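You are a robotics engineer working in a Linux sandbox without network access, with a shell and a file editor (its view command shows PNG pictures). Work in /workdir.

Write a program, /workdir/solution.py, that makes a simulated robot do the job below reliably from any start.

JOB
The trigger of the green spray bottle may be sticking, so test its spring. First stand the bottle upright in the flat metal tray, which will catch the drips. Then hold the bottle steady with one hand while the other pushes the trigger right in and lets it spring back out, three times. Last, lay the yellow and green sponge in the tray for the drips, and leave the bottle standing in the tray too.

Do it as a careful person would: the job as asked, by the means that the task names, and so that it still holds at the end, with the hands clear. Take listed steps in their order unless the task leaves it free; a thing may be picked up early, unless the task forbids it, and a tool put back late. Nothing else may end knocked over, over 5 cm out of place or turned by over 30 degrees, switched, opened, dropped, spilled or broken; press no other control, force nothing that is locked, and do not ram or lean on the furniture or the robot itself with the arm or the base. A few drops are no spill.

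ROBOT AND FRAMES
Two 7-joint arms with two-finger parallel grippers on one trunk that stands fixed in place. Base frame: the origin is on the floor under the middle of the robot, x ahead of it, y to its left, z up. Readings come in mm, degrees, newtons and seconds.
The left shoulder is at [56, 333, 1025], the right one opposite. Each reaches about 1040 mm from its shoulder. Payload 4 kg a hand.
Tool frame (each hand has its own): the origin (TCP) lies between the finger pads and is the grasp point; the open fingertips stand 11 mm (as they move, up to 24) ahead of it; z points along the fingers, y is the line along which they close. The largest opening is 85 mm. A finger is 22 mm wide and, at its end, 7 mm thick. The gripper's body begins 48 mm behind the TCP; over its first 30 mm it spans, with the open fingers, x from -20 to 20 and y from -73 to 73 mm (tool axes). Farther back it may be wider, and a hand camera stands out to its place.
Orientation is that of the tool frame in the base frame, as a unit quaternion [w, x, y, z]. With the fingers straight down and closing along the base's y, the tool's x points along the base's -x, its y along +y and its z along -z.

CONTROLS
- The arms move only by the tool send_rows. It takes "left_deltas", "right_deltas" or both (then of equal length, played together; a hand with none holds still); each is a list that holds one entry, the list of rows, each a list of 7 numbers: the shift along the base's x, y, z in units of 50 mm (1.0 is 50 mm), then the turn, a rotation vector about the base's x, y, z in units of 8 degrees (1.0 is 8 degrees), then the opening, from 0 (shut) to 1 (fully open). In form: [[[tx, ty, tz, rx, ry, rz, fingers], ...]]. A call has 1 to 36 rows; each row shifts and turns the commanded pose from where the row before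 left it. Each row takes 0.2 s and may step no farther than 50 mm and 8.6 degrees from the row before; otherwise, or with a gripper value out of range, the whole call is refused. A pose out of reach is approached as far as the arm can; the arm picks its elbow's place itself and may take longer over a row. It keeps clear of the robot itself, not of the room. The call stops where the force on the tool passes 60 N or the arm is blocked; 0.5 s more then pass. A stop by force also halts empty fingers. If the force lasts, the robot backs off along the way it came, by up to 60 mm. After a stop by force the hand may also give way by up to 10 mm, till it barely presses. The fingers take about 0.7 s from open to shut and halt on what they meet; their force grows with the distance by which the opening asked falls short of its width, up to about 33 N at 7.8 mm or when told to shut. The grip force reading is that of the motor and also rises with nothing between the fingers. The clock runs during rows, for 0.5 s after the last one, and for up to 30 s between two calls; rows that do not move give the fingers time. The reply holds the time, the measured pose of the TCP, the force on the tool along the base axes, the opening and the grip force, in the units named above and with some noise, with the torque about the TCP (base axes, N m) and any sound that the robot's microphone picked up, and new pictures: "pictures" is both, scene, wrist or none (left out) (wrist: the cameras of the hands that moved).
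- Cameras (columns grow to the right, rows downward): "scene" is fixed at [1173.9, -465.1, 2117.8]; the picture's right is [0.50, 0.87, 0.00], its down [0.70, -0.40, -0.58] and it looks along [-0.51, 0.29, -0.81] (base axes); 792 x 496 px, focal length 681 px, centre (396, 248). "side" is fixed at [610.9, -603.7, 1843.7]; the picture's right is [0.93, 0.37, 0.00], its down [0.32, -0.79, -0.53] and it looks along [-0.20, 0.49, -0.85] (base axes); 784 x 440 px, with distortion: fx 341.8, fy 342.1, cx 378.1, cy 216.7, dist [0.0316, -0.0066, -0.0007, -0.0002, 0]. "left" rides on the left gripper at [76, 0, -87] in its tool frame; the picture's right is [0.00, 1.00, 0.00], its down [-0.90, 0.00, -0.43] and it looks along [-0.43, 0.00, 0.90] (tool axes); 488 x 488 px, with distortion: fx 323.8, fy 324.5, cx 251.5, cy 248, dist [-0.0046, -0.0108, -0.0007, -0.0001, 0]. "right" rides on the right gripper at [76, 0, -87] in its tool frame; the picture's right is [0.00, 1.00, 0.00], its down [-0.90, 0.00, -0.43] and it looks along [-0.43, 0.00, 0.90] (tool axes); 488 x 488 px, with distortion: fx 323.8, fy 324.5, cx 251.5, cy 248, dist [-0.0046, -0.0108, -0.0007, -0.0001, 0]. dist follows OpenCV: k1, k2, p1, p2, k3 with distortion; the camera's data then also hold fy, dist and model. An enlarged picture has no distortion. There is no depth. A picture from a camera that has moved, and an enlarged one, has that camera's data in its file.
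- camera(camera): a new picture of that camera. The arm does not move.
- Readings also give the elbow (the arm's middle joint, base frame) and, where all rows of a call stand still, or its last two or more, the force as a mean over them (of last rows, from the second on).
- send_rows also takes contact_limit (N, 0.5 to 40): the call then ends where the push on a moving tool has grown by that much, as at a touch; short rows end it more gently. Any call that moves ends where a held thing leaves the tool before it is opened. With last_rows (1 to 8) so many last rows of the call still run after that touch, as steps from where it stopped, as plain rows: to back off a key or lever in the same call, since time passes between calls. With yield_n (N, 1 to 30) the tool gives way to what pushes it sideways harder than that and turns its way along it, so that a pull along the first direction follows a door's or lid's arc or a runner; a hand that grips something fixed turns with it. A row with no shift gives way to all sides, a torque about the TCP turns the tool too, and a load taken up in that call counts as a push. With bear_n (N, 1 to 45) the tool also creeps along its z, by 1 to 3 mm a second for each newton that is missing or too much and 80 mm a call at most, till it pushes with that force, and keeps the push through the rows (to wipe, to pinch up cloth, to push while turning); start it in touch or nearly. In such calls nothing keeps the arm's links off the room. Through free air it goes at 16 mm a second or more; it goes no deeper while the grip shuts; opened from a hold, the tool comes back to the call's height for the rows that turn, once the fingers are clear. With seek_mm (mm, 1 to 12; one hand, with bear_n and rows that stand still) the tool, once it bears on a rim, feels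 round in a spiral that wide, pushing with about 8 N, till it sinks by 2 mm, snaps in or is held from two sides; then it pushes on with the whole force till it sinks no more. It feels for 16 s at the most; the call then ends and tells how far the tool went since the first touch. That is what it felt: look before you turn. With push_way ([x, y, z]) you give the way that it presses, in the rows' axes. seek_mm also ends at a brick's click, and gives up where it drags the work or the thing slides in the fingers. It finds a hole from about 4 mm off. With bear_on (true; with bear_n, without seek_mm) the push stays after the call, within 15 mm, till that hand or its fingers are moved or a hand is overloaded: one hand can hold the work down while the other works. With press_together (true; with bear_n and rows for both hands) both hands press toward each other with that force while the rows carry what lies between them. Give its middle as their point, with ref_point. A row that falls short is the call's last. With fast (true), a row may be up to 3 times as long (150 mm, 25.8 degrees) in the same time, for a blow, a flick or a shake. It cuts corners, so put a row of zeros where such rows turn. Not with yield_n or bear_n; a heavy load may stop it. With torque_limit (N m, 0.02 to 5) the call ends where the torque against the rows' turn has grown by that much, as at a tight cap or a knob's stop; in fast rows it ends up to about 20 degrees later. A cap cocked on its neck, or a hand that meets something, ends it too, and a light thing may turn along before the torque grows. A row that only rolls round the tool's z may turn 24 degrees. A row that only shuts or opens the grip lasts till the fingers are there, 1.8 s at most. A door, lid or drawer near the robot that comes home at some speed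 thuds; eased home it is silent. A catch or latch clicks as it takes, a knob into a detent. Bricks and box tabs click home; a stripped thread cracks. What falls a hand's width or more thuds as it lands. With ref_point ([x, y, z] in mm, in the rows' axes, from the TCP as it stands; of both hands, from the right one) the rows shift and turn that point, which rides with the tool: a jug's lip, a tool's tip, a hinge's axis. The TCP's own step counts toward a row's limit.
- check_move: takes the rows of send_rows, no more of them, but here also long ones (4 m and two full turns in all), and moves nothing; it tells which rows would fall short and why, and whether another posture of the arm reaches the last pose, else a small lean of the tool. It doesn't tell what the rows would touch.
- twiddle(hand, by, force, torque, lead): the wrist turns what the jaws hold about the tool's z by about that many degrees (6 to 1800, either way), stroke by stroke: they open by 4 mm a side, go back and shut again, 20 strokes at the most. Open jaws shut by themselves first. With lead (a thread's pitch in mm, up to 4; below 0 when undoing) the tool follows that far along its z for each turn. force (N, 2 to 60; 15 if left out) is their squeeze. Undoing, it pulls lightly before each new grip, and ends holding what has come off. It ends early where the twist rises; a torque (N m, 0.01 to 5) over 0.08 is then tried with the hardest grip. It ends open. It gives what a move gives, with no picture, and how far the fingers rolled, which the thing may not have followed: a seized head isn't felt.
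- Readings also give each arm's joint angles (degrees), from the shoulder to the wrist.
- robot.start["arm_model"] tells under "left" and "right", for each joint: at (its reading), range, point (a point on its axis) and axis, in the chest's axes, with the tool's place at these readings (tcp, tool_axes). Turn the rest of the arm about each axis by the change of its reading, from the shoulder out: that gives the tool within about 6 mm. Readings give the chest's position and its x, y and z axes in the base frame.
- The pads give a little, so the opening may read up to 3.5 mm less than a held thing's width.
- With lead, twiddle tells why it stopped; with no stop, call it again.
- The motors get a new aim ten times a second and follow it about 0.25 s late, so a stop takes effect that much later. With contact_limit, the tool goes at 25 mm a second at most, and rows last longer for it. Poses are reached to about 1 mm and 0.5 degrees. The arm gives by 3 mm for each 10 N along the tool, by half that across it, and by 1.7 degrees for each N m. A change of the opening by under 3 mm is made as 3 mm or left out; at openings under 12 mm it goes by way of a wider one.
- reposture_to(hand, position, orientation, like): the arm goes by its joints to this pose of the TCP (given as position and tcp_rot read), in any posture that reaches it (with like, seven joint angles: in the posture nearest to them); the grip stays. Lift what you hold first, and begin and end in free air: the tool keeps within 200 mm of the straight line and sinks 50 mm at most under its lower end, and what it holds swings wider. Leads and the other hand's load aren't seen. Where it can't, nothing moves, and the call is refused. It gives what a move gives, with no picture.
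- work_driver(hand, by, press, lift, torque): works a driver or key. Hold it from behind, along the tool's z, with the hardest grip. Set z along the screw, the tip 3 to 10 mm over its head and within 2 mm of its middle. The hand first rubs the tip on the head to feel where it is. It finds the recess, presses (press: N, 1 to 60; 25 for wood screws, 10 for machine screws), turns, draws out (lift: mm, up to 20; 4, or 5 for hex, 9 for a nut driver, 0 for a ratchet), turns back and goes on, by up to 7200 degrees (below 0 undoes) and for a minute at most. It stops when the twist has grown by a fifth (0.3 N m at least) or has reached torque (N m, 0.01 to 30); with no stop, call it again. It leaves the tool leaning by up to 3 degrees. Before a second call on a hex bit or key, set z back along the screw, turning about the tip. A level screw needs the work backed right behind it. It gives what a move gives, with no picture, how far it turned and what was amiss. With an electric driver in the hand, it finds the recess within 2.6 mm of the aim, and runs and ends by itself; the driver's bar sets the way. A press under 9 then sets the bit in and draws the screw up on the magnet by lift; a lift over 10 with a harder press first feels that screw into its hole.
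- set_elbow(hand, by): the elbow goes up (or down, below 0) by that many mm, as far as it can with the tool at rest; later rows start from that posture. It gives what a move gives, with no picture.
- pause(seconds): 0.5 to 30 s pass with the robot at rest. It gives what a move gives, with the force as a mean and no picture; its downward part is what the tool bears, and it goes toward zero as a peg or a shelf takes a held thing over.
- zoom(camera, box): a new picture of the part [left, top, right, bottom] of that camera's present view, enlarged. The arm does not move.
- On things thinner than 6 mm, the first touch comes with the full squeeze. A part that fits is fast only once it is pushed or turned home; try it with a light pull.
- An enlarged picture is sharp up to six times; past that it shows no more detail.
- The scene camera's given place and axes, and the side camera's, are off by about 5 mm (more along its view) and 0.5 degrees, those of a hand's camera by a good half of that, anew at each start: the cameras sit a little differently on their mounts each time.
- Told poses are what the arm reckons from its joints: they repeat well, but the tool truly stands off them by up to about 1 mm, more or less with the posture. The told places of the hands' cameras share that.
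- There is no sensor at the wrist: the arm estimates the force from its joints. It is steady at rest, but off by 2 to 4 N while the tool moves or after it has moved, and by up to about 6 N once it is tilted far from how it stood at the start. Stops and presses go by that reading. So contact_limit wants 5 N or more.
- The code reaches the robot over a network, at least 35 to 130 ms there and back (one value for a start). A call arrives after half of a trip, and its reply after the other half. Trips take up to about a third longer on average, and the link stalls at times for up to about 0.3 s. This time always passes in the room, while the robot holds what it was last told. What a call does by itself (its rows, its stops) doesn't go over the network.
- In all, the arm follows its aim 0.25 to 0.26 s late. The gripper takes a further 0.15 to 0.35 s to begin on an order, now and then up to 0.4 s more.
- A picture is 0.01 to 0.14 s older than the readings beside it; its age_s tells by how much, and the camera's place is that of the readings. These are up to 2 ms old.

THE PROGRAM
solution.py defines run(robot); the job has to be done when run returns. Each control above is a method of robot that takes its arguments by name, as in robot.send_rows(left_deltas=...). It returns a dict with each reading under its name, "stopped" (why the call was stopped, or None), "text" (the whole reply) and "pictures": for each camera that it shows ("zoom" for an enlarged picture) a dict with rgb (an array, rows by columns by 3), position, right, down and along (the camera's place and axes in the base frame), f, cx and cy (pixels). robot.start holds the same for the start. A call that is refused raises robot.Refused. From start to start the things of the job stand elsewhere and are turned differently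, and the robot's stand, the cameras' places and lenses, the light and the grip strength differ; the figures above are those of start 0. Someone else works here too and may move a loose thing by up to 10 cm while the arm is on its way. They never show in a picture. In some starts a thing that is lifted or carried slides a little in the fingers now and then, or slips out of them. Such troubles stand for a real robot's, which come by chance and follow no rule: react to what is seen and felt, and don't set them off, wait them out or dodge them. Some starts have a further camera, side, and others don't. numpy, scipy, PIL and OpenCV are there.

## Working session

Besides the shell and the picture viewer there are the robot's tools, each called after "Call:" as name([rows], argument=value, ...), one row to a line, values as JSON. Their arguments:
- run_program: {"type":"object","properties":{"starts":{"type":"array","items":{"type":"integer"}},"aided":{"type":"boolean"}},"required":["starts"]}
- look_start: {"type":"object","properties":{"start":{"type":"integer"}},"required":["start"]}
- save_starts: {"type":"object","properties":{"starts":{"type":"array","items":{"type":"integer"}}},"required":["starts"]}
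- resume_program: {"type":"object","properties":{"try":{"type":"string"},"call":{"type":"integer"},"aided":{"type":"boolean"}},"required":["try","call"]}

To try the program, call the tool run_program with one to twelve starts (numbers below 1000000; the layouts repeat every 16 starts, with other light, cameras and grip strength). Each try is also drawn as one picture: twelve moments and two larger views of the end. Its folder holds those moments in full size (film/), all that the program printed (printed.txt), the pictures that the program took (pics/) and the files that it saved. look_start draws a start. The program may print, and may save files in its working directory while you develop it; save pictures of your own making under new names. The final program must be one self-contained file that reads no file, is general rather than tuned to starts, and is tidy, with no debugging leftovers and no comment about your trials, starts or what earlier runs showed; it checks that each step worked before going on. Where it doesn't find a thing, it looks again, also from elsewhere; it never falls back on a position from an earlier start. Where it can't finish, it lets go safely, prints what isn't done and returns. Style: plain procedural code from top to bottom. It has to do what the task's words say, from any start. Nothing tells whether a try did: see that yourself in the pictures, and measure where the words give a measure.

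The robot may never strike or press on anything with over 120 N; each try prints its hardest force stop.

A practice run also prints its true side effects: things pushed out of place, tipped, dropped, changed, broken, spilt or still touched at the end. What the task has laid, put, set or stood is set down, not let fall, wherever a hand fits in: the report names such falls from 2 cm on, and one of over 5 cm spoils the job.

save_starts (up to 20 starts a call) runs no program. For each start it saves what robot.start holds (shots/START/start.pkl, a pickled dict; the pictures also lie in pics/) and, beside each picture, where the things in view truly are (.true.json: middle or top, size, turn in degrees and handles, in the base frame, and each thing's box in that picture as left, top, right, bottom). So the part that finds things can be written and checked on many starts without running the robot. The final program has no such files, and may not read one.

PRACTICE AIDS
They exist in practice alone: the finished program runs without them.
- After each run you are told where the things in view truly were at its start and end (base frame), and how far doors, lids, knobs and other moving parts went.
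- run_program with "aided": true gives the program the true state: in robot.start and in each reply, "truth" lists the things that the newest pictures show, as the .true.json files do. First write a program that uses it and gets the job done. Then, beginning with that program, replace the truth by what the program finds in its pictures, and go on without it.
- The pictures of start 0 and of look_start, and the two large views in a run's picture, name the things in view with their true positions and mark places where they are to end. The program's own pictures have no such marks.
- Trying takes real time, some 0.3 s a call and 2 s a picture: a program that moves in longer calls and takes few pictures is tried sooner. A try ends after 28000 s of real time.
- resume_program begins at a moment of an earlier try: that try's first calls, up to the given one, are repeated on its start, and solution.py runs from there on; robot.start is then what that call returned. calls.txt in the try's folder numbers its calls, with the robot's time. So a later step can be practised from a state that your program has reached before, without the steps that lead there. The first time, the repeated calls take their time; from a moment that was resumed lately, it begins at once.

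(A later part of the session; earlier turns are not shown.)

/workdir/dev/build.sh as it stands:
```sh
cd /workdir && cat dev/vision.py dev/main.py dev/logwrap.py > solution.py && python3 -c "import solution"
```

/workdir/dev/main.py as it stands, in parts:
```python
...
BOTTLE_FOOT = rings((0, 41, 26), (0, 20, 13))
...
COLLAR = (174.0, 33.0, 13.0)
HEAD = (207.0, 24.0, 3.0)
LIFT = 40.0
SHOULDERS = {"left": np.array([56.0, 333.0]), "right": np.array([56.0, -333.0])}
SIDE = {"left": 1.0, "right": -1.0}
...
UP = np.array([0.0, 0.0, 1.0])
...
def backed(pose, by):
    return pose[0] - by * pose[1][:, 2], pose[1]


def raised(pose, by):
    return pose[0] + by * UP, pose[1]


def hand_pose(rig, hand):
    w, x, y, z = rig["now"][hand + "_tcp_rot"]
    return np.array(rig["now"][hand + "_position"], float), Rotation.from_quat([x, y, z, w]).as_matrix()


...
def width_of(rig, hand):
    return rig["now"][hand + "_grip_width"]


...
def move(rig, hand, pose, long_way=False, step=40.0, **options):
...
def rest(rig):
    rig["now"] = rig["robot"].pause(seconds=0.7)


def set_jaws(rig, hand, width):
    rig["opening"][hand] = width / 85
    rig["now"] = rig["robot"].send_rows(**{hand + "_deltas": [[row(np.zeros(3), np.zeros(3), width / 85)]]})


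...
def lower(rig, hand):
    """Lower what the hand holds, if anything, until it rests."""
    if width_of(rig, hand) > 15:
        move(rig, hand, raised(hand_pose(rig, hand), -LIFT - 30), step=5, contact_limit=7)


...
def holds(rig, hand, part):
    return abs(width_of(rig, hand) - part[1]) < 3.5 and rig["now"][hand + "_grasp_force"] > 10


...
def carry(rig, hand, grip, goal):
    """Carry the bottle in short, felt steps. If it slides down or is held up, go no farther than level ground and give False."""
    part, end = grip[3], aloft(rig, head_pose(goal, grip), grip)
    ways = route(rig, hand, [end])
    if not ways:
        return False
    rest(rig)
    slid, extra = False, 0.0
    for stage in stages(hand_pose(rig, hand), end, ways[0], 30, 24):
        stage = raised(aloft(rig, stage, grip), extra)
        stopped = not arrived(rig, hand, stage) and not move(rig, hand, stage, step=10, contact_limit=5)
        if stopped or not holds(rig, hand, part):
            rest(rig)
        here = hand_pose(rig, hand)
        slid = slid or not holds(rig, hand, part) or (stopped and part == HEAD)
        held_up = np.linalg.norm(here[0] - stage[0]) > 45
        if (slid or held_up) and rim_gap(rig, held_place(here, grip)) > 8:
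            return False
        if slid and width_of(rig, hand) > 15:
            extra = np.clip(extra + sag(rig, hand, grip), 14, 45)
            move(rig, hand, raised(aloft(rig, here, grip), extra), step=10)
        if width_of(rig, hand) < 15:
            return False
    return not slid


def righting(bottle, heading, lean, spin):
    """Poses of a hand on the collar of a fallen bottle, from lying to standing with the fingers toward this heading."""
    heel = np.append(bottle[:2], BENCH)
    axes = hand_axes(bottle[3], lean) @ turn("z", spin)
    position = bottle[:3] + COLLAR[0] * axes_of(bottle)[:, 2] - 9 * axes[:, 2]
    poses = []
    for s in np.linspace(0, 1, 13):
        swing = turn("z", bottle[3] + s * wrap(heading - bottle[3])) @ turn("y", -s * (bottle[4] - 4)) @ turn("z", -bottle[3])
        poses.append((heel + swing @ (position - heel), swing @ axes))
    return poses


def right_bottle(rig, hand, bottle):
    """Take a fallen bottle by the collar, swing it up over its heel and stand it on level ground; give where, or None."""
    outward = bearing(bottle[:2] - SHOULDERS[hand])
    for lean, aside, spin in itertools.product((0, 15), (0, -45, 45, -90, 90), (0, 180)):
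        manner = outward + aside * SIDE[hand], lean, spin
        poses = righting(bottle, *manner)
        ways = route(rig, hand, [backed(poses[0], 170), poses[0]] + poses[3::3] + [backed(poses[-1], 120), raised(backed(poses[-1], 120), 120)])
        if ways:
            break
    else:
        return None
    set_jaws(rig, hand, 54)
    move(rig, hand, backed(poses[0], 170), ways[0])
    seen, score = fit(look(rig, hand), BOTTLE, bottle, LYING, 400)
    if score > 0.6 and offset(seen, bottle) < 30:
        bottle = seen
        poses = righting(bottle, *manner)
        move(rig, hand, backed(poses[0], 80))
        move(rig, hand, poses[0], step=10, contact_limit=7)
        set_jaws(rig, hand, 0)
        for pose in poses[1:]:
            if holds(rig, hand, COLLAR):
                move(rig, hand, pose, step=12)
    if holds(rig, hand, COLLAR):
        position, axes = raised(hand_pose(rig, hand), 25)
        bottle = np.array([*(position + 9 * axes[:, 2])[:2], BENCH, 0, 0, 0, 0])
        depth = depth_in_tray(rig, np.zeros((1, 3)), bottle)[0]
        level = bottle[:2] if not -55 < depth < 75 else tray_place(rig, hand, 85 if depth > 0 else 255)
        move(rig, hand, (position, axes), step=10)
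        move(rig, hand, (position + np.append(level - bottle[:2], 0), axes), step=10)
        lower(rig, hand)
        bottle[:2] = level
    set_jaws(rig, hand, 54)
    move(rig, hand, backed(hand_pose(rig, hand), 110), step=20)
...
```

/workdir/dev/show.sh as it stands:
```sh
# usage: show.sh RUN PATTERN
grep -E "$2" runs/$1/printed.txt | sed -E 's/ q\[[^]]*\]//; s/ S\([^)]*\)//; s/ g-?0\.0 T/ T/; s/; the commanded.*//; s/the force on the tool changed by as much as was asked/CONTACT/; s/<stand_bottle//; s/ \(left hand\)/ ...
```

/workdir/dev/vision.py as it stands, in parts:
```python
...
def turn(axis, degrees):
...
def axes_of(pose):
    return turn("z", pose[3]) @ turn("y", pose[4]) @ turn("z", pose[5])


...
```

```bash
cd /workdir && python3 - <<'E'
s=open('dev/main.py').read()
def rep(a,b,n=1):
    global s
    assert s.count(a)==n,(a,s.count(a))
    s=s.replace(a,b)
rep('''poses[3::3] + [backed(poses[-1], 120), raised(backed(poses[-1], 120), 120)])''','''poses[3::3] + [withdrawn(poses[-1]), raised(withdrawn(poses[-1]), 120)])''')
rep('''    set_jaws(rig, hand, 54)
    move(rig, hand, backed(hand_pose(rig, hand), 110), step=20)
    set_jaws(rig, hand, 85)''','''    set_jaws(rig, hand, 46)
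    rest(rig)
    move(rig, hand, withdrawn(hand_pose(rig, hand)), step=10)
    set_jaws(rig, hand, 85)''')
rep('set_jaws(rig, hand, 54)','set_jaws(rig, hand, 50)')
rep('''def right_bottle(''','''def withdrawn(pose):
    position, axes = backed(pose, 115)
    return np.append(position[:2], max(position[2], pose[0][2])), axes


def right_bottle(''')
open('dev/main.py','w').write(s)
E
cat > dev/stage_topple.py <<'E'

_take_head = take_head
_S = {"done": False}
def take_head(rig, hand, bottle, way):
    out = _take_head(rig, hand, bottle, way)
    if out is None or _S["done"]:
        return out
    _S["done"] = True
    bottle, grip = out
    key = int(round(bottle[1] / 10))
    phi = _PHI(bottle)
    print("STAGED TOPPLE toward", phi)
    d = turn("z", phi)[:, 0]
    edge = bottle[:3] + d * ((BOTTLE_FOOT @ axes_of(bottle).T) @ d).max()
    p, a = hand_pose(rig, hand)
    for t in range(8, 49, 8):
        R = turn("z", phi) @ turn("y", t) @ turn("z", -phi)
        move(rig, hand, (edge + R @ (p - edge) + UP * 2, R @ a), step=15)
    set_jaws(rig, hand, 85)
    rest(rig)
    move(rig, hand, backed(hand_pose(rig, hand), 60))
    move(rig, hand, raised(hand_pose(rig, hand), 120))
    return None
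def _PHI(b):
    return {46: 95, 33: 70, 51: -90, 29: -90, 61: -70, 44: 20}.get(int(round(b[1] / 10)), 90 if int(b[1] / 10) % 2 else -90)
E
cat dev/vision.py dev/main.py dev/logwrap.py dev/stage_topple.py > solution.py && python3 -c "import solution"
```

```text
(no output)
```

Call:
run_program(starts=[48,49,52,53,56,62], aided=true)

```text
start 48: the program ran to its end; ended at 331 s after 295 calls; force stops 0; side effects: none; picture: runs/020_start48/film.png
truly, at the start (base frame, mm): small spray bottle middle [579.0, 465.0, 972.0], turned -4.0 degrees; drying tray middle [544.0, 80.0, 869.0], turned -90.0 degrees; small spray bottle trigger middle [548.0, 467.0, 1040.0], turned to -0.0 degrees (shut 0.0, open 20.0); sponge middle [556.0, -467.0, 876.0]; wooden spoon middle [709.0, 30.0, 868.0], turned 88.0 degrees
truly, at the end (base frame, mm): small spray bottle middle [540.0, 157.0, 976.0], turned 90.0 degrees; drying tray middle [544.0, 80.0, 869.0], turned -90.0 degrees; small spray bottle trigger middle [541.0, 126.0, 1044.0], turned to -0.0 degrees (shut 0.0, open 20.0); sponge middle [542.0, 7.0, 880.0]
truly, parts that move: small spray bottle trigger turns from 0 (shut) to 20 (open) degrees: -0 at the start, -0 to 20 on the way, -0 at the end; kitchen scale tare button slides from 0 (shut) to 2 (open) mm: -0 at the start, -0 to -0 on the way, -0 at the end; bench burner knob turns from 0 (shut) to 160 (open) degrees: 0 at the start, 0 to 0 on the way, 0 at the end; bench burner spark button slides from 0 (shut) to 6 (open) mm: -0 at the start, -0 to -0 on the way, -0 at the end; dial turns from 0 (shut) to 355 (open) degrees: 0 at the start, 0 to 0 on the way, 0 at the end

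start 49: the program ran to its end; ended at 71 s after 86 calls; force stops 0; side effects: sprayer tipped; sprayer on the floor; picture: runs/020_start49/film.png
truly, at the start (base frame, mm): small spray bottle middle [499.0, 332.0, 972.0], turned 167.0 degrees; drying tray middle [542.0, -20.0, 869.0], turned -90.0 degrees; small spray bottle trigger middle [529.0, 325.0, 1040.0], turned to -0.0 degrees (shut 0.0, open 20.0); sponge middle [487.0, -399.0, 876.0]; flour scoop middle [712.0, 270.0, 881.0], turned -86.0 degrees
truly, at the end (base frame, mm): small spray bottle middle [-51.0, 638.0, 22.0], turned 36.0 degrees; drying tray middle [542.0, -20.0, 869.0], turned -90.0 degrees; small spray bottle trigger middle [-116.0, 675.0, 16.0], turned to -0.0 degrees (shut 0.0, open 20.0); sponge middle [487.0, -399.0, 876.0]; kitchen scale tare button middle [749.0, 610.0, 879.0], slid to -0.0 (shut 0.0, open 2.0)
truly, parts that move: small spray bottle trigger turns from 0 (shut) to 20 (open) degrees: -0 at the start, -0 to -0 on the way, -0 at the end; kitchen scale tare button slides from 0 (shut) to 2 (open) mm: -0 at the start, -0 to -0 on the way, -0 at the end

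start 52: the program ran to its end; ended at 368 s after 362 calls; force stops 0; side effects: none; picture: runs/020_start52/film.png
truly, at the start (base frame, mm): small spray bottle middle [566.0, 505.0, 972.0], turned 173.0 degrees; drying tray middle [532.0, 80.0, 869.0], turned -90.0 degrees; small spray bottle trigger middle [597.0, 501.0, 1040.0], turned to -0.0 degrees (shut 0.0, open 20.0); sponge middle [612.0, -269.0, 876.0]; flour scoop middle [702.0, 370.0, 881.0], turned -86.0 degrees; wooden spoon middle [697.0, 30.0, 868.0], turned 88.0 degrees
truly, at the end (base frame, mm): small spray bottle middle [539.0, 154.0, 976.0], turned 90.0 degrees; drying tray middle [532.0, 80.0, 869.0], turned -90.0 degrees; small spray bottle trigger middle [539.0, 123.0, 1044.0], turned to -0.0 degrees (shut 0.0, open 20.0); sponge middle [538.0, 2.0, 880.0]
truly, parts that move: small spray bottle trigger turns from 0 (shut) to 20 (open) degrees: -0 at the start, -0 to 20 on the way, -0 at the end; kitchen scale tare button slides from 0 (shut) to 2 (open) mm: -0 at the start, -0 to -0 on the way, -0 at the end; bench burner knob turns from 0 (shut) to 160 (open) degrees: 0 at the start, 0 to 0 on the way, 0 at the end; bench burner spark button slides from 0 (shut) to 6 (open) mm: -0 at the start, -0 to -0 on the way, -0 at the end; dial turns from 0 (shut) to 355 (open) degrees: 0 at the start, 0 to 0 on the way, 0 at the end

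start 53: the program ran to its end; ended at 117 s after 96 calls; force stops 0; side effects: sprayer tipped; sprayer on the floor; picture: runs/020_start53/film.png
truly, at the start (base frame, mm): small spray bottle middle [553.0, 291.0, 972.0], turned 166.0 degrees; drying tray middle [591.0, -20.0, 869.0], turned -90.0 degrees; small spray bottle trigger middle [583.0, 283.0, 1040.0], turned to -0.0 degrees (shut 0.0, open 20.0); sponge middle [597.0, -439.0, 876.0]; wooden spoon middle [756.0, -70.0, 868.0], turned 88.0 degrees
truly, at the end (base frame, mm): small spray bottle middle [235.0, 311.0, 23.0], turned 124.0 degrees; drying tray middle [591.0, -20.0, 869.0], turned -90.0 degrees; small spray bottle trigger middle [309.0, 322.0, 18.0], turned to -0.0 degrees (shut 0.0, open 20.0); sponge middle [597.0, -439.0, 876.0]; flour scoop middle [761.0, 270.0, 881.0], turned -86.0 degrees
truly, parts that move: small spray bottle trigger turns from 0 (shut) to 20 (open) degrees: -0 at the start, -0 to -0 on the way, -0 at the end; kitchen scale tare button slides from 0 (shut) to 2 (open) mm: -0 at the start, -0 to -0 on the way, -0 at the end

start 56: the program ran to its end; ended at 254 s after 249 calls; force stops 0; side effects: none; picture: runs/020_start56/film.png
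truly, at the start (base frame, mm): small spray bottle middle [573.0, 605.0, 972.0], turned -179.0 degrees; drying tray middle [544.0, 80.0, 869.0], turned -90.0 degrees; small spray bottle trigger middle [603.0, 605.0, 1040.0], turned to -0.0 degrees (shut 0.0, open 20.0); sponge middle [600.0, -317.0, 876.0]; wooden spoon middle [709.0, 30.0, 868.0], turned 88.0 degrees
truly, at the end (base frame, mm): small spray bottle middle [542.0, 156.0, 976.0], turned 91.0 degrees; drying tray middle [544.0, 80.0, 869.0], turned -90.0 degrees; small spray bottle trigger middle [542.0, 125.0, 1044.0], turned to -0.0 degrees (shut 0.0, open 20.0); sponge middle [538.0, 1.0, 880.0]
truly, parts that move: small spray bottle trigger turns from 0 (shut) to 20 (open) degrees: -0 at the start, -0 to 20 on the way, -0 at the end; kitchen scale tare button slides from 0 (shut) to 2 (open) mm: -0 at the start, -0 to -0 on the way, -0 at the end; bench burner knob turns from 0 (shut) to 160 (open) degrees: 0 at the start, 0 to 0 on the way, 0 at the end; bench burner spark button slides from 0 (shut) to 6 (open) mm: -0 at the start, -0 to -0 on the way, -0 at the end; dial turns from 0 (shut) to 355 (open) degrees: 0 at the start, 0 to 0 on the way, 0 at the end

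start 62: the program ran to its end; ended at 218 s after 196 calls; force stops 0; side effects: none; picture: runs/020_start62/film.png
truly, at the start (base frame, mm): small spray bottle middle [523.0, 440.0, 972.0], turned 2.0 degrees; drying tray middle [592.0, 30.0, 869.0], turned -90.0 degrees; small spray bottle trigger middle [492.0, 439.0, 1040.0], turned to -0.0 degrees (shut 0.0, open 20.0); sponge middle [717.0, -392.0, 876.0]; wooden spoon middle [757.0, -20.0, 868.0], turned 88.0 degrees
truly, at the end (base frame, mm): small spray bottle middle [560.0, 106.0, 976.0], turned 90.0 degrees; drying tray middle [592.0, 30.0, 869.0], turned -90.0 degrees; small spray bottle trigger middle [559.0, 75.0, 1044.0], turned to -0.0 degrees (shut 0.0, open 20.0); sponge middle [559.0, -41.0, 880.0]
truly, parts that move: small spray bottle trigger turns from 0 (shut) to 20 (open) degrees: -0 at the start, -0 to 20 on the way, -0 at the end; kitchen scale tare button slides from 0 (shut) to 2 (open) mm: -0 at the start, -0 to -0 on the way, -0 at the end; bench burner knob turns from 0 (shut) to 160 (open) degrees: 0 at the start, 0 to 0 on the way, 0 at the end; bench burner spark button slides from 0 (shut) to 6 (open) mm: -0 at the start, -0 to -0 on the way, -0 at the end; dial turns from 0 (shut) to 355 (open) degrees: 0 at the start, 0 to 0 on the way, 0 at the end
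```

```bash
cd /workdir && python3 dev/digest.py 020 | cut -c1-260; for s in 48 49 52 53 56 62; do echo == $s; sh dev/show.sh 020_start$s "STAGED|set_jaws<right_bottle|lower<right" | cut -c1-125|head -12; done
```

```text
020_start48 pk [20.0, 20.0, 20.0] F 15.8 ang [28, 1, 28, 0, 27, 3] grasps 4 1 #24tilt8 #37slide10 #84slide6 #88slide155 #173slide18 | The job is done.
020_start49 pk [] F 0 ang [] grasps 2 0 #22tilt8 #36slide870 | Not done: standing the bottle in the tray, the test of its trigger and laying the sponge.
020_start52 pk [20.0, 20.0, 20.0] F 22.0 ang [41, 0, 28, 0, 27, 0] grasps 4 1 #24tilt8 #97slide9 #98slide6 #231slide19 | The job is done.
020_start53 pk [] F 0 ang [] grasps 2 0 #23tilt9 #83tilt16 #86slide859 #87slide9 | Not done: standing the bottle in the tray, the test of its trigger and laying the sponge.
020_start56 pk [20.0, 20.0, 20.0] F 23.2 ang [30, 3, 43, 2, 39, 2] grasps 4 1 #22tilt8 #28slide7 #30slide12 #118slide20 | The job is done.
020_start62 pk [20.0, 20.0, 20.0] F 17.3 ang [27, 0, 27, 0, 25, 2] grasps 4 1 #24tilt8 #70slide19 | The job is done.
== 48
STAGED TOPPLE toward 95
#61 t57.5 set_jaws<right_bottle l [376, 413, 1260] w50.4 g0.0 F[-1.1, 1.2, 0.5] B(521,648,845 177 t95) T(544,80 -90) 
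#66 t67.3 set_jaws<right_bottle l [523, 704, 899] w32.9 g39.8 F[0.2, 2.3, 0.5] B(520,647,846 178 t95) T(544,80 -90) 
#81 t89.3 move<lower<right_bottle l [512, 530, 1032] w32.9 g39.5 F[0.0, -1.4, -3.8] B(519,526,858 67 t12) T(544,80 -90) stopp
#82 t90.6 set_jaws<right_bottle l [512, 530, 1033] w46.4 g0.0 F[-0.9, -1.2, -0.5] B(517,528,857 67 t11) T(544,80 -90) 
#85 t96.5 set_jaws<right_bottle l [405, 572, 1042] w85.1 g0.0 F[-1.4, -0.2, -4.5] B(391,535,851 55 t17) T(544,80 -90) 
#111 t113.1 set_jaws<right_bottle l [361, 460, 1260] w50.4 g0.0 F[-0.3, 1.9, -0.5] B(567,680,846 -166 t95) T(544,80 -90) 
#116 t123.1 set_jaws<right_bottle l [554, 735, 898] w32.9 g40.0 F[0.6, 1.4, 1.2] B(567,680,845 -166 t95) T(544,80 -90) 
#131 t143.4 move<lower<right_bottle l [571, 574, 1030] w32.9 g39.4 F[-1.5, -1.5, -2.7] B(585,568,859 64 t4) T(544,80 -90) sto
#132 t145.5 set_jaws<right_bottle l [571, 574, 1030] w46.0 g0.1 F[-1.8, -1.3, 0.2] B(578,573,859 61 t1) T(544,80 -90) 
#135 t151.4 set_jaws<right_bottle l [465, 617, 1030] w85.1 g0.0 F[-1.0, -0.6, 0.7] B(577,572,860 61 t0) T(544,80 -90) 
== 49
STAGED TOPPLE toward 70
== 52
STAGED TOPPLE toward -90
#59 t53.1 set_jaws<right_bottle l [368, 441, 1260] w50.3 g0.0 F[-1.9, -0.5, 0.2] B(556,383,860 1 t89) T(532,80 -90) 
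#64 t63.6 set_jaws<right_bottle l [559, 324, 929] w0.0 g23.2 F[0.1, 1.1, 11.5] B(557,384,860 2 t89) T(532,80 -90) 
#65 t65.6 set_jaws<right_bottle l [559, 324, 929] w46.4 g0.1 F[-0.6, 1.3, -0.7] B(557,384,860 2 t89) T(532,80 -90) 
#68 t71.1 set_jaws<right_bottle l [556, 326, 1037] w85.0 g0.0 F[-1.5, 1.3, -0.5] B(557,384,860 2 t89) T(532,80 -90) 
#94 t81.8 set_jaws<right_bottle l [369, 437, 1260] w50.3 g0.1 F[-0.4, -1.2, -0.1] B(557,384,860 2 t89) T(532,80 -90) 
#99 t92.7 set_jaws<right_bottle l [560, 326, 895] w0.0 g26.5 F[-0.6, 0.3, -0.2] B(592,471,845 -2 t95) T(532,80 -90) 
#100 t94.1 set_jaws<right_bottle l [560, 326, 895] w45.6 g0.0 F[-0.8, 0.3, -0.1] B(592,471,845 -2 t95) T(532,80 -90) 
#103 t99.9 set_jaws<right_bottle l [560, 326, 1011] w85.0 g0.1 F[0.8, -0.4, 0.0] B(592,471,845 -2 t95) T(532,80 -90) 
#131 t111.5 set_jaws<right_bottle l [369, 437, 1260] w50.3 g0.1 F[-1.3, -0.9, 0.6] B(592,471,845 -2 t95) T(532,80 -90) 
#136 t122.6 set_jaws<right_bottle l [592, 410, 918] w0.0 g22.8 F[-0.8, -0.8, 15.5] B(593,472,846 -1 t95) T(532,80 -90) 
#137 t124.6 set_jaws<right_bottle l [592, 410, 918] w46.0 g0.0 F[-0.3, 0.8, 0.4] B(593,472,846 -1 t95) T(532,80 -90) 
== 53
STAGED TOPPLE toward -90
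#60 t58.4 set_jaws<right_bottle l [385, 306, 1260] w50.4 g0.2 F[-0.2, 0.7, 1.3] B(553,198,857 7 t87) T(591,-20 -90) 
#65 t69.0 set_jaws<right_bottle l [558, 141, 912] w33.1 g30.8 F[-1.8, -0.3, 3.2] B(551,199,857 8 t87) T(591,-20 -90) 
#80 t85.5 move<lower<right_bottle l [529, 326, 1035] w32.9 g31.1 F[-0.8, -0.1, -1.0] B(537,317,859 39 t5) T(591,-20 -90) stop
#81 t86.7 set_jaws<right_bottle l [528, 327, 1034] w45.6 g0.0 F[-0.2, 0.0, -2.3] B(535,317,858 39 t5) T(591,-20 -90) 
#84 t92.8 set_jaws<right_bottle l [451, 412, 1044] w85.2 g0.1 F[-2.8, 0.0, -1.7] B(462,426,853 29 t10) T(591,-20 -90) 
== 56
STAGED TOPPLE toward -90
#57 t49.5 set_jaws<right_bottle l [363, 495, 1259] w50.0 g0.2 F[0.9, -0.8, -2.2] B(557,449,845 13 t95) T(544,80 -90) 
#62 t60.7 set_jaws<right_bottle l [568, 394, 898] w32.8 g38.9 F[0.1, 0.2, -2.6] B(556,449,846 13 t95) T(544,80 -90) 
#77 t77.1 move<lower<right_bottle l [503, 574, 1029] w32.8 g39.2 F[1.5, -3.0, -6.4] B(520,567,859 67 t2) T(544,80 -90) stoppe
#78 t78.3 set_jaws<right_bottle l [503, 573, 1029] w46.4 g0.1 F[0.2, -2.8, -3.8] B(515,570,859 67 t1) T(544,80 -90) 
#81 t83.8 set_jaws<right_bottle l [395, 613, 1029] w85.1 g0.0 F[1.7, -1.4, -2.3] B(516,568,860 68 t0) T(544,80 -90) 
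== 62
STAGED TOPPLE toward 20
```

```bash
cd /workdir && python3 - <<'E'
s=open('dev/main.py').read()
def rep(a,b,n=1):
    global s
    assert s.count(a)==n,(a,s.count(a))
    s=s.replace(a,b)
rep('''HEAD = (207.0, 24.0, 3.0)
''','''HEAD = (207.0, 24.0, 3.0)
NECK = (153.0, 27.0, 3.0)
''')
rep('position = bottle[:3] + COLLAR[0] * axes_of(bottle)[:, 2] - 9 * axes[:, 2]','position = bottle[:3] + NECK[0] * axes_of(bottle)[:, 2] - NECK[2] * axes[:, 2]')
rep('Poses of a hand on the collar of a fallen','Poses of a hand on the neck of a fallen')
rep('Take a fallen bottle by the collar','Take a fallen bottle by the neck')
rep('''            if holds(rig, hand, COLLAR):
                move(rig, hand, pose, step=12)
    if holds(rig, hand, COLLAR):
''','''            if loaded(rig, hand):
                move(rig, hand, pose, step=12)
    if loaded(rig, hand):
''')
rep('(position + 9 * axes[:, 2])[:2]','position[:2]')
rep('''def set_jaws(''','''def loaded(rig, hand):
    return 15 < width_of(rig, hand) and rig["opening"][hand] * 85 < 45


def set_jaws(''')
rep('    if width_of(rig, hand) > 15:\n        move(rig, hand, raised(hand_pose(rig, hand), -LIFT','    if loaded(rig, hand):\n        move(rig, hand, raised(hand_pose(rig, hand), -LIFT')
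rep('if slid and width_of(rig, hand) > 15:','if slid and loaded(rig, hand):')
rep('if width_of(rig, hand) < 15:','if not loaded(rig, hand):')
rep('    set_jaws(rig, hand, 46)\n','    set_jaws(rig, hand, 50)\n')
open('dev/main.py','w').write(s)
s=open('dev/stage_topple.py').read()
s=s.replace('33: 70,','33: -80,').replace('44: 20}','44: -100}')
s=s.replace('''    move(rig, hand, backed(hand_pose(rig, hand), 60))
''','''    move(rig, hand, backed(hand_pose(rig, hand), 70), step=10)
''')
open('dev/stage_topple.py','w').write(s)
E
cat dev/vision.py dev/main.py dev/logwrap.py dev/stage_topple.py > solution.py && python3 -c "import solution"
```

```text
(no output)
```

Call:
run_program(starts=[48,52,53,56,62], aided=true)

```text
start 48: the program ran to its end; ended at 275 s after 244 calls; force stops 0; side effects: none; picture: runs/021_start48/film.png
truly, at the start (base frame, mm): small spray bottle middle [579.0, 465.0, 972.0], turned -4.0 degrees; drying tray middle [544.0, 80.0, 869.0], turned -90.0 degrees; small spray bottle trigger middle [548.0, 467.0, 1040.0], turned to -0.0 degrees (shut 0.0, open 20.0); sponge middle [556.0, -467.0, 876.0]; wooden spoon middle [709.0, 30.0, 868.0], turned 88.0 degrees
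truly, at the end (base frame, mm): small spray bottle middle [537.0, 156.0, 976.0], turned 89.0 degrees; drying tray middle [544.0, 80.0, 869.0], turned -90.0 degrees; small spray bottle trigger middle [537.0, 126.0, 1044.0], turned to -0.0 degrees (shut 0.0, open 20.0); sponge middle [542.0, 9.0, 880.0]
truly, parts that move: small spray bottle trigger turns from 0 (shut) to 20 (open) degrees: -0 at the start, -0 to 20 on the way, -0 at the end; kitchen scale tare button slides from 0 (shut) to 2 (open) mm: -0 at the start, -0 to -0 on the way, -0 at the end; bench burner knob turns from 0 (shut) to 160 (open) degrees: 0 at the start, 0 to 0 on the way, 0 at the end; bench burner spark button slides from 0 (shut) to 6 (open) mm: -0 at the start, -0 to -0 on the way, -0 at the end; dial turns from 0 (shut) to 355 (open) degrees: 0 at the start, 0 to 0 on the way, 0 at the end

start 52: the program ran to its end; ended at 319 s after 285 calls; force stops 0; side effects: none; picture: runs/021_start52/film.png
truly, at the start (base frame, mm): small spray bottle middle [566.0, 505.0, 972.0], turned 173.0 degrees; drying tray middle [532.0, 80.0, 869.0], turned -90.0 degrees; small spray bottle trigger middle [597.0, 501.0, 1040.0], turned to -0.0 degrees (shut 0.0, open 20.0); sponge middle [612.0, -269.0, 876.0]; flour scoop middle [702.0, 370.0, 881.0], turned -86.0 degrees; wooden spoon middle [697.0, 30.0, 868.0], turned 88.0 degrees
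truly, at the end (base frame, mm): small spray bottle middle [539.0, 152.0, 976.0], turned 90.0 degrees; drying tray middle [532.0, 80.0, 869.0], turned -90.0 degrees; small spray bottle trigger middle [539.0, 121.0, 1044.0], turned to -0.0 degrees (shut 0.0, open 20.0); sponge middle [538.0, -1.0, 880.0]
truly, parts that move: small spray bottle trigger turns from 0 (shut) to 20 (open) degrees: -0 at the start, -0 to 20 on the way, -0 at the end; kitchen scale tare button slides from 0 (shut) to 2 (open) mm: -0 at the start, -0 to -0 on the way, -0 at the end; bench burner knob turns from 0 (shut) to 160 (open) degrees: 0 at the start, 0 to 0 on the way, 0 at the end; bench burner spark button slides from 0 (shut) to 6 (open) mm: -0 at the start, -0 to -0 on the way, -0 at the end; dial turns from 0 (shut) to 355 (open) degrees: 0 at the start, 0 to 0 on the way, 0 at the end

start 53: the program ran to its end; ended at 116 s after 97 calls; force stops 0; side effects: sprayer tipped; sprayer on the floor; picture: runs/021_start53/film.png
truly, at the start (base frame, mm): small spray bottle middle [553.0, 291.0, 972.0], turned 166.0 degrees; drying tray middle [591.0, -20.0, 869.0], turned -90.0 degrees; small spray bottle trigger middle [583.0, 283.0, 1040.0], turned to -0.0 degrees (shut 0.0, open 20.0); sponge middle [597.0, -439.0, 876.0]; wooden spoon middle [756.0, -70.0, 868.0], turned 88.0 degrees
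truly, at the end (base frame, mm): small spray bottle middle [402.0, -240.0, 41.0], turned -97.0 degrees; drying tray middle [591.0, -20.0, 869.0], turned -90.0 degrees; small spray bottle trigger middle [411.0, -170.0, 17.0], turned to -0.0 degrees (shut 0.0, open 20.0); sponge middle [597.0, -439.0, 876.0]; flour scoop middle [761.0, 270.0, 881.0], turned -86.0 degrees
truly, parts that move: small spray bottle trigger turns from 0 (shut) to 20 (open) degrees: -0 at the start, -0 to -0 on the way, -0 at the end; kitchen scale tare button slides from 0 (shut) to 2 (open) mm: -0 at the start, -0 to -0 on the way, -0 at the end

start 56: the program ran to its end; ended at 254 s after 247 calls; force stops 0; side effects: none; picture: runs/021_start56/film.png
truly, at the start (base frame, mm): small spray bottle middle [573.0, 605.0, 972.0], turned -179.0 degrees; drying tray middle [544.0, 80.0, 869.0], turned -90.0 degrees; small spray bottle trigger middle [603.0, 605.0, 1040.0], turned to -0.0 degrees (shut 0.0, open 20.0); sponge middle [600.0, -317.0, 876.0]; wooden spoon middle [709.0, 30.0, 868.0], turned 88.0 degrees
truly, at the end (base frame, mm): small spray bottle middle [542.0, 157.0, 976.0], turned 90.0 degrees; drying tray middle [544.0, 80.0, 869.0], turned -90.0 degrees; small spray bottle trigger middle [542.0, 127.0, 1044.0], turned to -0.0 degrees (shut 0.0, open 20.0); sponge middle [538.0, 5.0, 880.0]
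truly, parts that move: small spray bottle trigger turns from 0 (shut) to 20 (open) degrees: -0 at the start, -0 to 20 on the way, -0 at the end; kitchen scale tare button slides from 0 (shut) to 2 (open) mm: -0 at the start, -0 to -0 on the way, -0 at the end; bench burner knob turns from 0 (shut) to 160 (open) degrees: 0 at the start, 0 to 0 on the way, 0 at the end; bench burner spark button slides from 0 (shut) to 6 (open) mm: -0 at the start, -0 to -0 on the way, -0 at the end; dial turns from 0 (shut) to 355 (open) degrees: 0 at the start, 0 to 0 on the way, 0 at the end

start 62: the program ran to its end; ended at 314 s after 291 calls; force stops 0; side effects: drying tray was pushed out of place; picture: runs/021_start62/film.png
truly, at the start (base frame, mm): small spray bottle middle [523.0, 440.0, 972.0], turned 2.0 degrees; drying tray middle [592.0, 30.0, 869.0], turned -90.0 degrees; small spray bottle trigger middle [492.0, 439.0, 1040.0], turned to -0.0 degrees (shut 0.0, open 20.0); sponge middle [717.0, -392.0, 876.0]; wooden spoon middle [757.0, -20.0, 868.0], turned 88.0 degrees
truly, at the end (base frame, mm): small spray bottle middle [618.0, 61.0, 976.0], turned 90.0 degrees; drying tray middle [639.0, -13.0, 869.0], turned -100.0 degrees; small spray bottle trigger middle [618.0, 30.0, 1044.0], turned to -0.0 degrees (shut 0.0, open 20.0); sponge middle [594.0, -85.0, 880.0]
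truly, parts that move: small spray bottle trigger turns from 0 (shut) to 20 (open) degrees: -0 at the start, -0 to 20 on the way, -0 at the end; kitchen scale tare button slides from 0 (shut) to 2 (open) mm: -0 at the start, -0 to -0 on the way, -0 at the end; bench burner knob turns from 0 (shut) to 160 (open) degrees: 0 at the start, 0 to 0 on the way, 0 at the end; bench burner spark button slides from 0 (shut) to 6 (open) mm: -0 at the start, -0 to -0 on the way, -0 at the end; dial turns from 0 (shut) to 355 (open) degrees: 0 at the start, 0 to 0 on the way, 0 at the end
```

```bash
cd /workdir && python3 dev/digest.py 021 | cut -c1-260; for s in 48 52 53 56 62; do echo == $s; sh dev/show.sh 021_start$s "STAGED|set_jaws<right_bottle|lower<right" | cut -c1-125|head -11; done
```

```text
021_start48 pk [20.0, 20.0, 20.0] F 16.4 ang [32, 2, 27, 3, 27, 3] grasps 4 1 #24tilt8 #26slide6 #37slide9 #122slide18 | The job is done.
021_start52 pk [20.0, 20.0, 20.0] F 24.6 ang [25, 3, 13, 25, 1, 28, 4] grasps 5 1 #24tilt8 #118slide18 | The job is done.
021_start53 pk [] F 0 ang [] grasps 2 0 #24tilt9 #28slide5 #82tilt6 #88slide1017 | Not done: standing the bottle in the tray, the test of its trigger and laying the sponge.
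021_start56 pk [20.0, 20.0, 20.0] F 23.3 ang [32, 3, 29, 2, 29, 2] grasps 4 1 #21tilt9 #27slide8 #29slide8 #118slide19 | The job is done.
021_start62 pk [20.0, 20.0, 20.0] F 16.5 ang [26, 1, 26, 1, 29, 2] grasps 4 1 #24tilt7 #26slide5 #33slide6 #64slide19 #66TMOVED59 #70STOP: (left hand): the held thing left the too #71slide5 #120tilt6 #162slide17 | The job is done.
== 48
STAGED TOPPLE toward 95
#61 t57.7 set_jaws<right_bottle l [376, 413, 1260] w50.4 g0.1 F[0.5, 1.6, -0.5] B(507,646,846 174 t95) T(544,80 -90) 
#66 t68.0 set_jaws<right_bottle l [511, 682, 884] w27.9 g40.1 F[-1.2, -0.8, 4.4] B(507,646,846 174 t95) T(544,80 -90) 
#81 t87.6 move<lower<right_bottle l [475, 539, 1008] w27.9 g40.2 F[-1.9, -0.4, -3.5] B(479,537,860 69 t1) T(544,80 -90) stopp
#82 t89.0 set_jaws<right_bottle l [475, 539, 1008] w50.4 g0.2 F[-1.8, -0.7, 0.6] B(480,536,860 69 t0) T(544,80 -90) 
#85 t94.5 set_jaws<right_bottle l [366, 578, 1008] w85.1 g0.0 F[-1.2, -0.7, 1.6] B(480,536,860 69 t0) T(544,80 -90) 
== 52
STAGED TOPPLE toward -90
#59 t53.8 set_jaws<right_bottle l [368, 441, 1260] w50.3 g0.1 F[-1.6, -0.8, -0.1] B(550,378,860 0 t89) T(532,80 -90) 
#64 t64.7 set_jaws<right_bottle l [551, 340, 888] w28.1 g32.5 F[0.3, 1.5, 0.9] B(550,377,860 0 t89) T(532,80 -90) 
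#79 t82.6 move<lower<right_bottle l [538, 502, 1010] w28.1 g33.0 F[-2.9, -1.4, -7.0] B(538,500,859 62 t4) T(532,80 -90) stopp
#80 t84.0 set_jaws<right_bottle l [538, 501, 1010] w49.9 g0.0 F[-4.4, -2.9, -2.6] B(545,498,860 61 t0) T(532,80 -90) 
#83 t89.7 set_jaws<right_bottle l [436, 554, 1018] w85.0 g0.0 F[-5.0, -1.6, -2.8] B(545,498,860 61 t0) T(532,80 -90) 
== 53
STAGED TOPPLE toward -90
#61 t58.6 set_jaws<right_bottle l [385, 306, 1260] w50.4 g0.0 F[1.6, 0.7, -0.6] B(544,187,859 -5 t86) T(591,-20 -90) 
#66 t69.6 set_jaws<right_bottle l [540, 149, 891] w27.6 g31.1 F[0.2, -0.2, 1.6] B(544,187,859 -5 t86) T(591,-20 -90) 
#81 t87.5 move<lower<right_bottle l [544, 312, 1011] w27.6 g30.7 F[-1.3, -1.3, -2.3] B(541,315,859 41 t5) T(591,-20 -90) stop
#82 t88.9 set_jaws<right_bottle l [544, 311, 1011] w49.9 g0.0 F[-1.2, -1.2, 0.5] B(547,320,857 41 t6) T(591,-20 -90) 
#85 t94.6 set_jaws<right_bottle l [468, 398, 1024] w84.8 g0.0 F[-1.0, -0.7, 1.2] B(481,402,854 33 t24) T(591,-20 -90) 
== 56
STAGED TOPPLE toward -90
#56 t49.4 set_jaws<right_bottle l [363, 496, 1260] w50.0 g0.0 F[2.9, 0.0, -1.4] B(563,449,845 17 t95) T(544,80 -90) 
#61 t60.1 set_jaws<right_bottle l [574, 414, 884] w28.1 g38.5 F[-1.1, -0.7, -1.7] B(563,449,845 17 t95) T(544,80 -90) 
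#76 t75.7 move<lower<right_bottle l [509, 568, 1009] w28.1 g38.3 F[1.6, -0.6, -9.2] B(513,567,860 68 t1) T(544,80 -90) stoppe
#77 t76.8 set_jaws<right_bottle l [509, 568, 1009] w50.0 g0.1 F[-0.5, -2.5, -2.5] B(514,566,860 68 t0) T(544,80 -90) 
#80 t82.4 set_jaws<right_bottle l [401, 607, 1011] w85.1 g0.1 F[-0.2, -1.8, -3.0] B(514,566,860 68 t0) T(544,80 -90) 
== 62
STAGED TOPPLE toward -100
#59 t56.1 set_jaws<right_bottle l [378, 408, 1260] w50.4 g0.1 F[1.3, -0.8, -2.1] B(487,315,849 152 t91) T(592,30 -90) 
#64 t67.3 set_jaws<right_bottle l [464, 281, 890] w28.4 g41.9 F[-9.3, -3.1, 0.2] B(481,311,830 149 t101) T(592,30 -90) 
#71 t76.1 set_jaws<right_bottle l [563, 330, 987] w49.7 g0.0 F[-0.3, -0.1, -0.5] B(519,289,848 178 t91) T(639,-13 -100) 
#74 t81.8 set_jaws<right_bottle l [545, 407, 1071] w85.3 g0.0 F[0.1, 0.1, -2.3] B(519,289,848 178 t91) T(639,-13 -100) 
#100 t93.2 set_jaws<right_bottle l [381, 389, 1260] w50.4 g0.0 F[-1.3, 1.3, -2.1] B(519,289,848 178 t91) T(639,-13 -100) 
#105 t105.0 set_jaws<right_bottle l [519, 253, 890] w28.1 g41.4 F[-1.7, 0.7, -0.5] B(519,289,848 179 t90) T(639,-13 -100) 
#120 t121.1 move<lower<right_bottle l [507, 416, 1011] w28.4 g42.0 F[0.6, 0.6, -6.4] B(521,407,858 -124 t6) T(639,-13 -100) s
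#121 t122.9 set_jaws<right_bottle l [507, 417, 1011] w49.7 g0.1 F[1.1, 1.6, -2.2] B(513,413,860 -126 t0) T(639,-13 -100) 
#124 t128.6 set_jaws<right_bottle l [414, 485, 1019] w85.3 g0.1 F[0.0, 1.2, -2.7] B(513,414,860 -126 t0) T(639,-13 -100) 
```

```bash
cd /workdir; ls; ls dev runs; wc -l dev/*.py solution.py; cat dev/build.sh
```

```text
dev
pics
runs
shots
solution.py
start0
tmp
dev:
base.py
build.sh
data.py
digest.py
logwrap.py
main.py
main_v1.py
mont.py
ov.py
rect.py
show.sh
stage_slip.py
stage_topple.py
stats.py
t1.py
t2.py
t3.py
t4.py
t5.py
t6.py
t7.py
t8.py
vision.py

runs:
002_start0
003_start0
004_start0
005_start0
008_start0
009_start0
009_start1
009_start13
009_start2
010_start0
010_start13
010_start3
010_start4
010_start5
010_start6
011_start10
011_start11
011_start12
011_start13
011_start14
011_start15
011_start16
011_start17
011_start18
011_start7
011_start8
011_start9
012_start0
012_start13
012_start19
012_start20
013_start0
014_start13
015_start21
015_start22
015_start23
015_start24
015_start25
015_start26
015_start27
015_start28
015_start29
015_start30
015_start31
015_start32
016_start33
016_start34
016_start35
016_start36
016_start37
016_start38
016_start39
016_start40
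017_start41
017_start42
017_start43
017_start44
017_start45
017_start46
017_start47
018_start41
019_start41
020_start48
020_start49
020_start52
020_start53
020_start56
020_start62
021_start48
021_start52
021_start53
021_start56
021_start62
   146 dev/base.py
    11 dev/data.py
    34 dev/digest.py
    65 dev/logwrap.py
   656 dev/main.py
   436 dev/main_v1.py
    13 dev/mont.py
    13 dev/ov.py
    20 dev/rect.py
    21 dev/stage_slip.py
    25 dev/stage_topple.py
    23 dev/stats.py
    17 dev/t1.py
    16 dev/t2.py
     7 dev/t3.py
    12 dev/t4.py
    27 dev/t5.py
     7 dev/t6.py
    16 dev/t7.py
     6 dev/t8.py
   230 dev/vision.py
   976 solution.py
  2777 total
cd /workdir && cat dev/vision.py dev/main.py dev/logwrap.py > solution.py && python3 -c "import solution"
```

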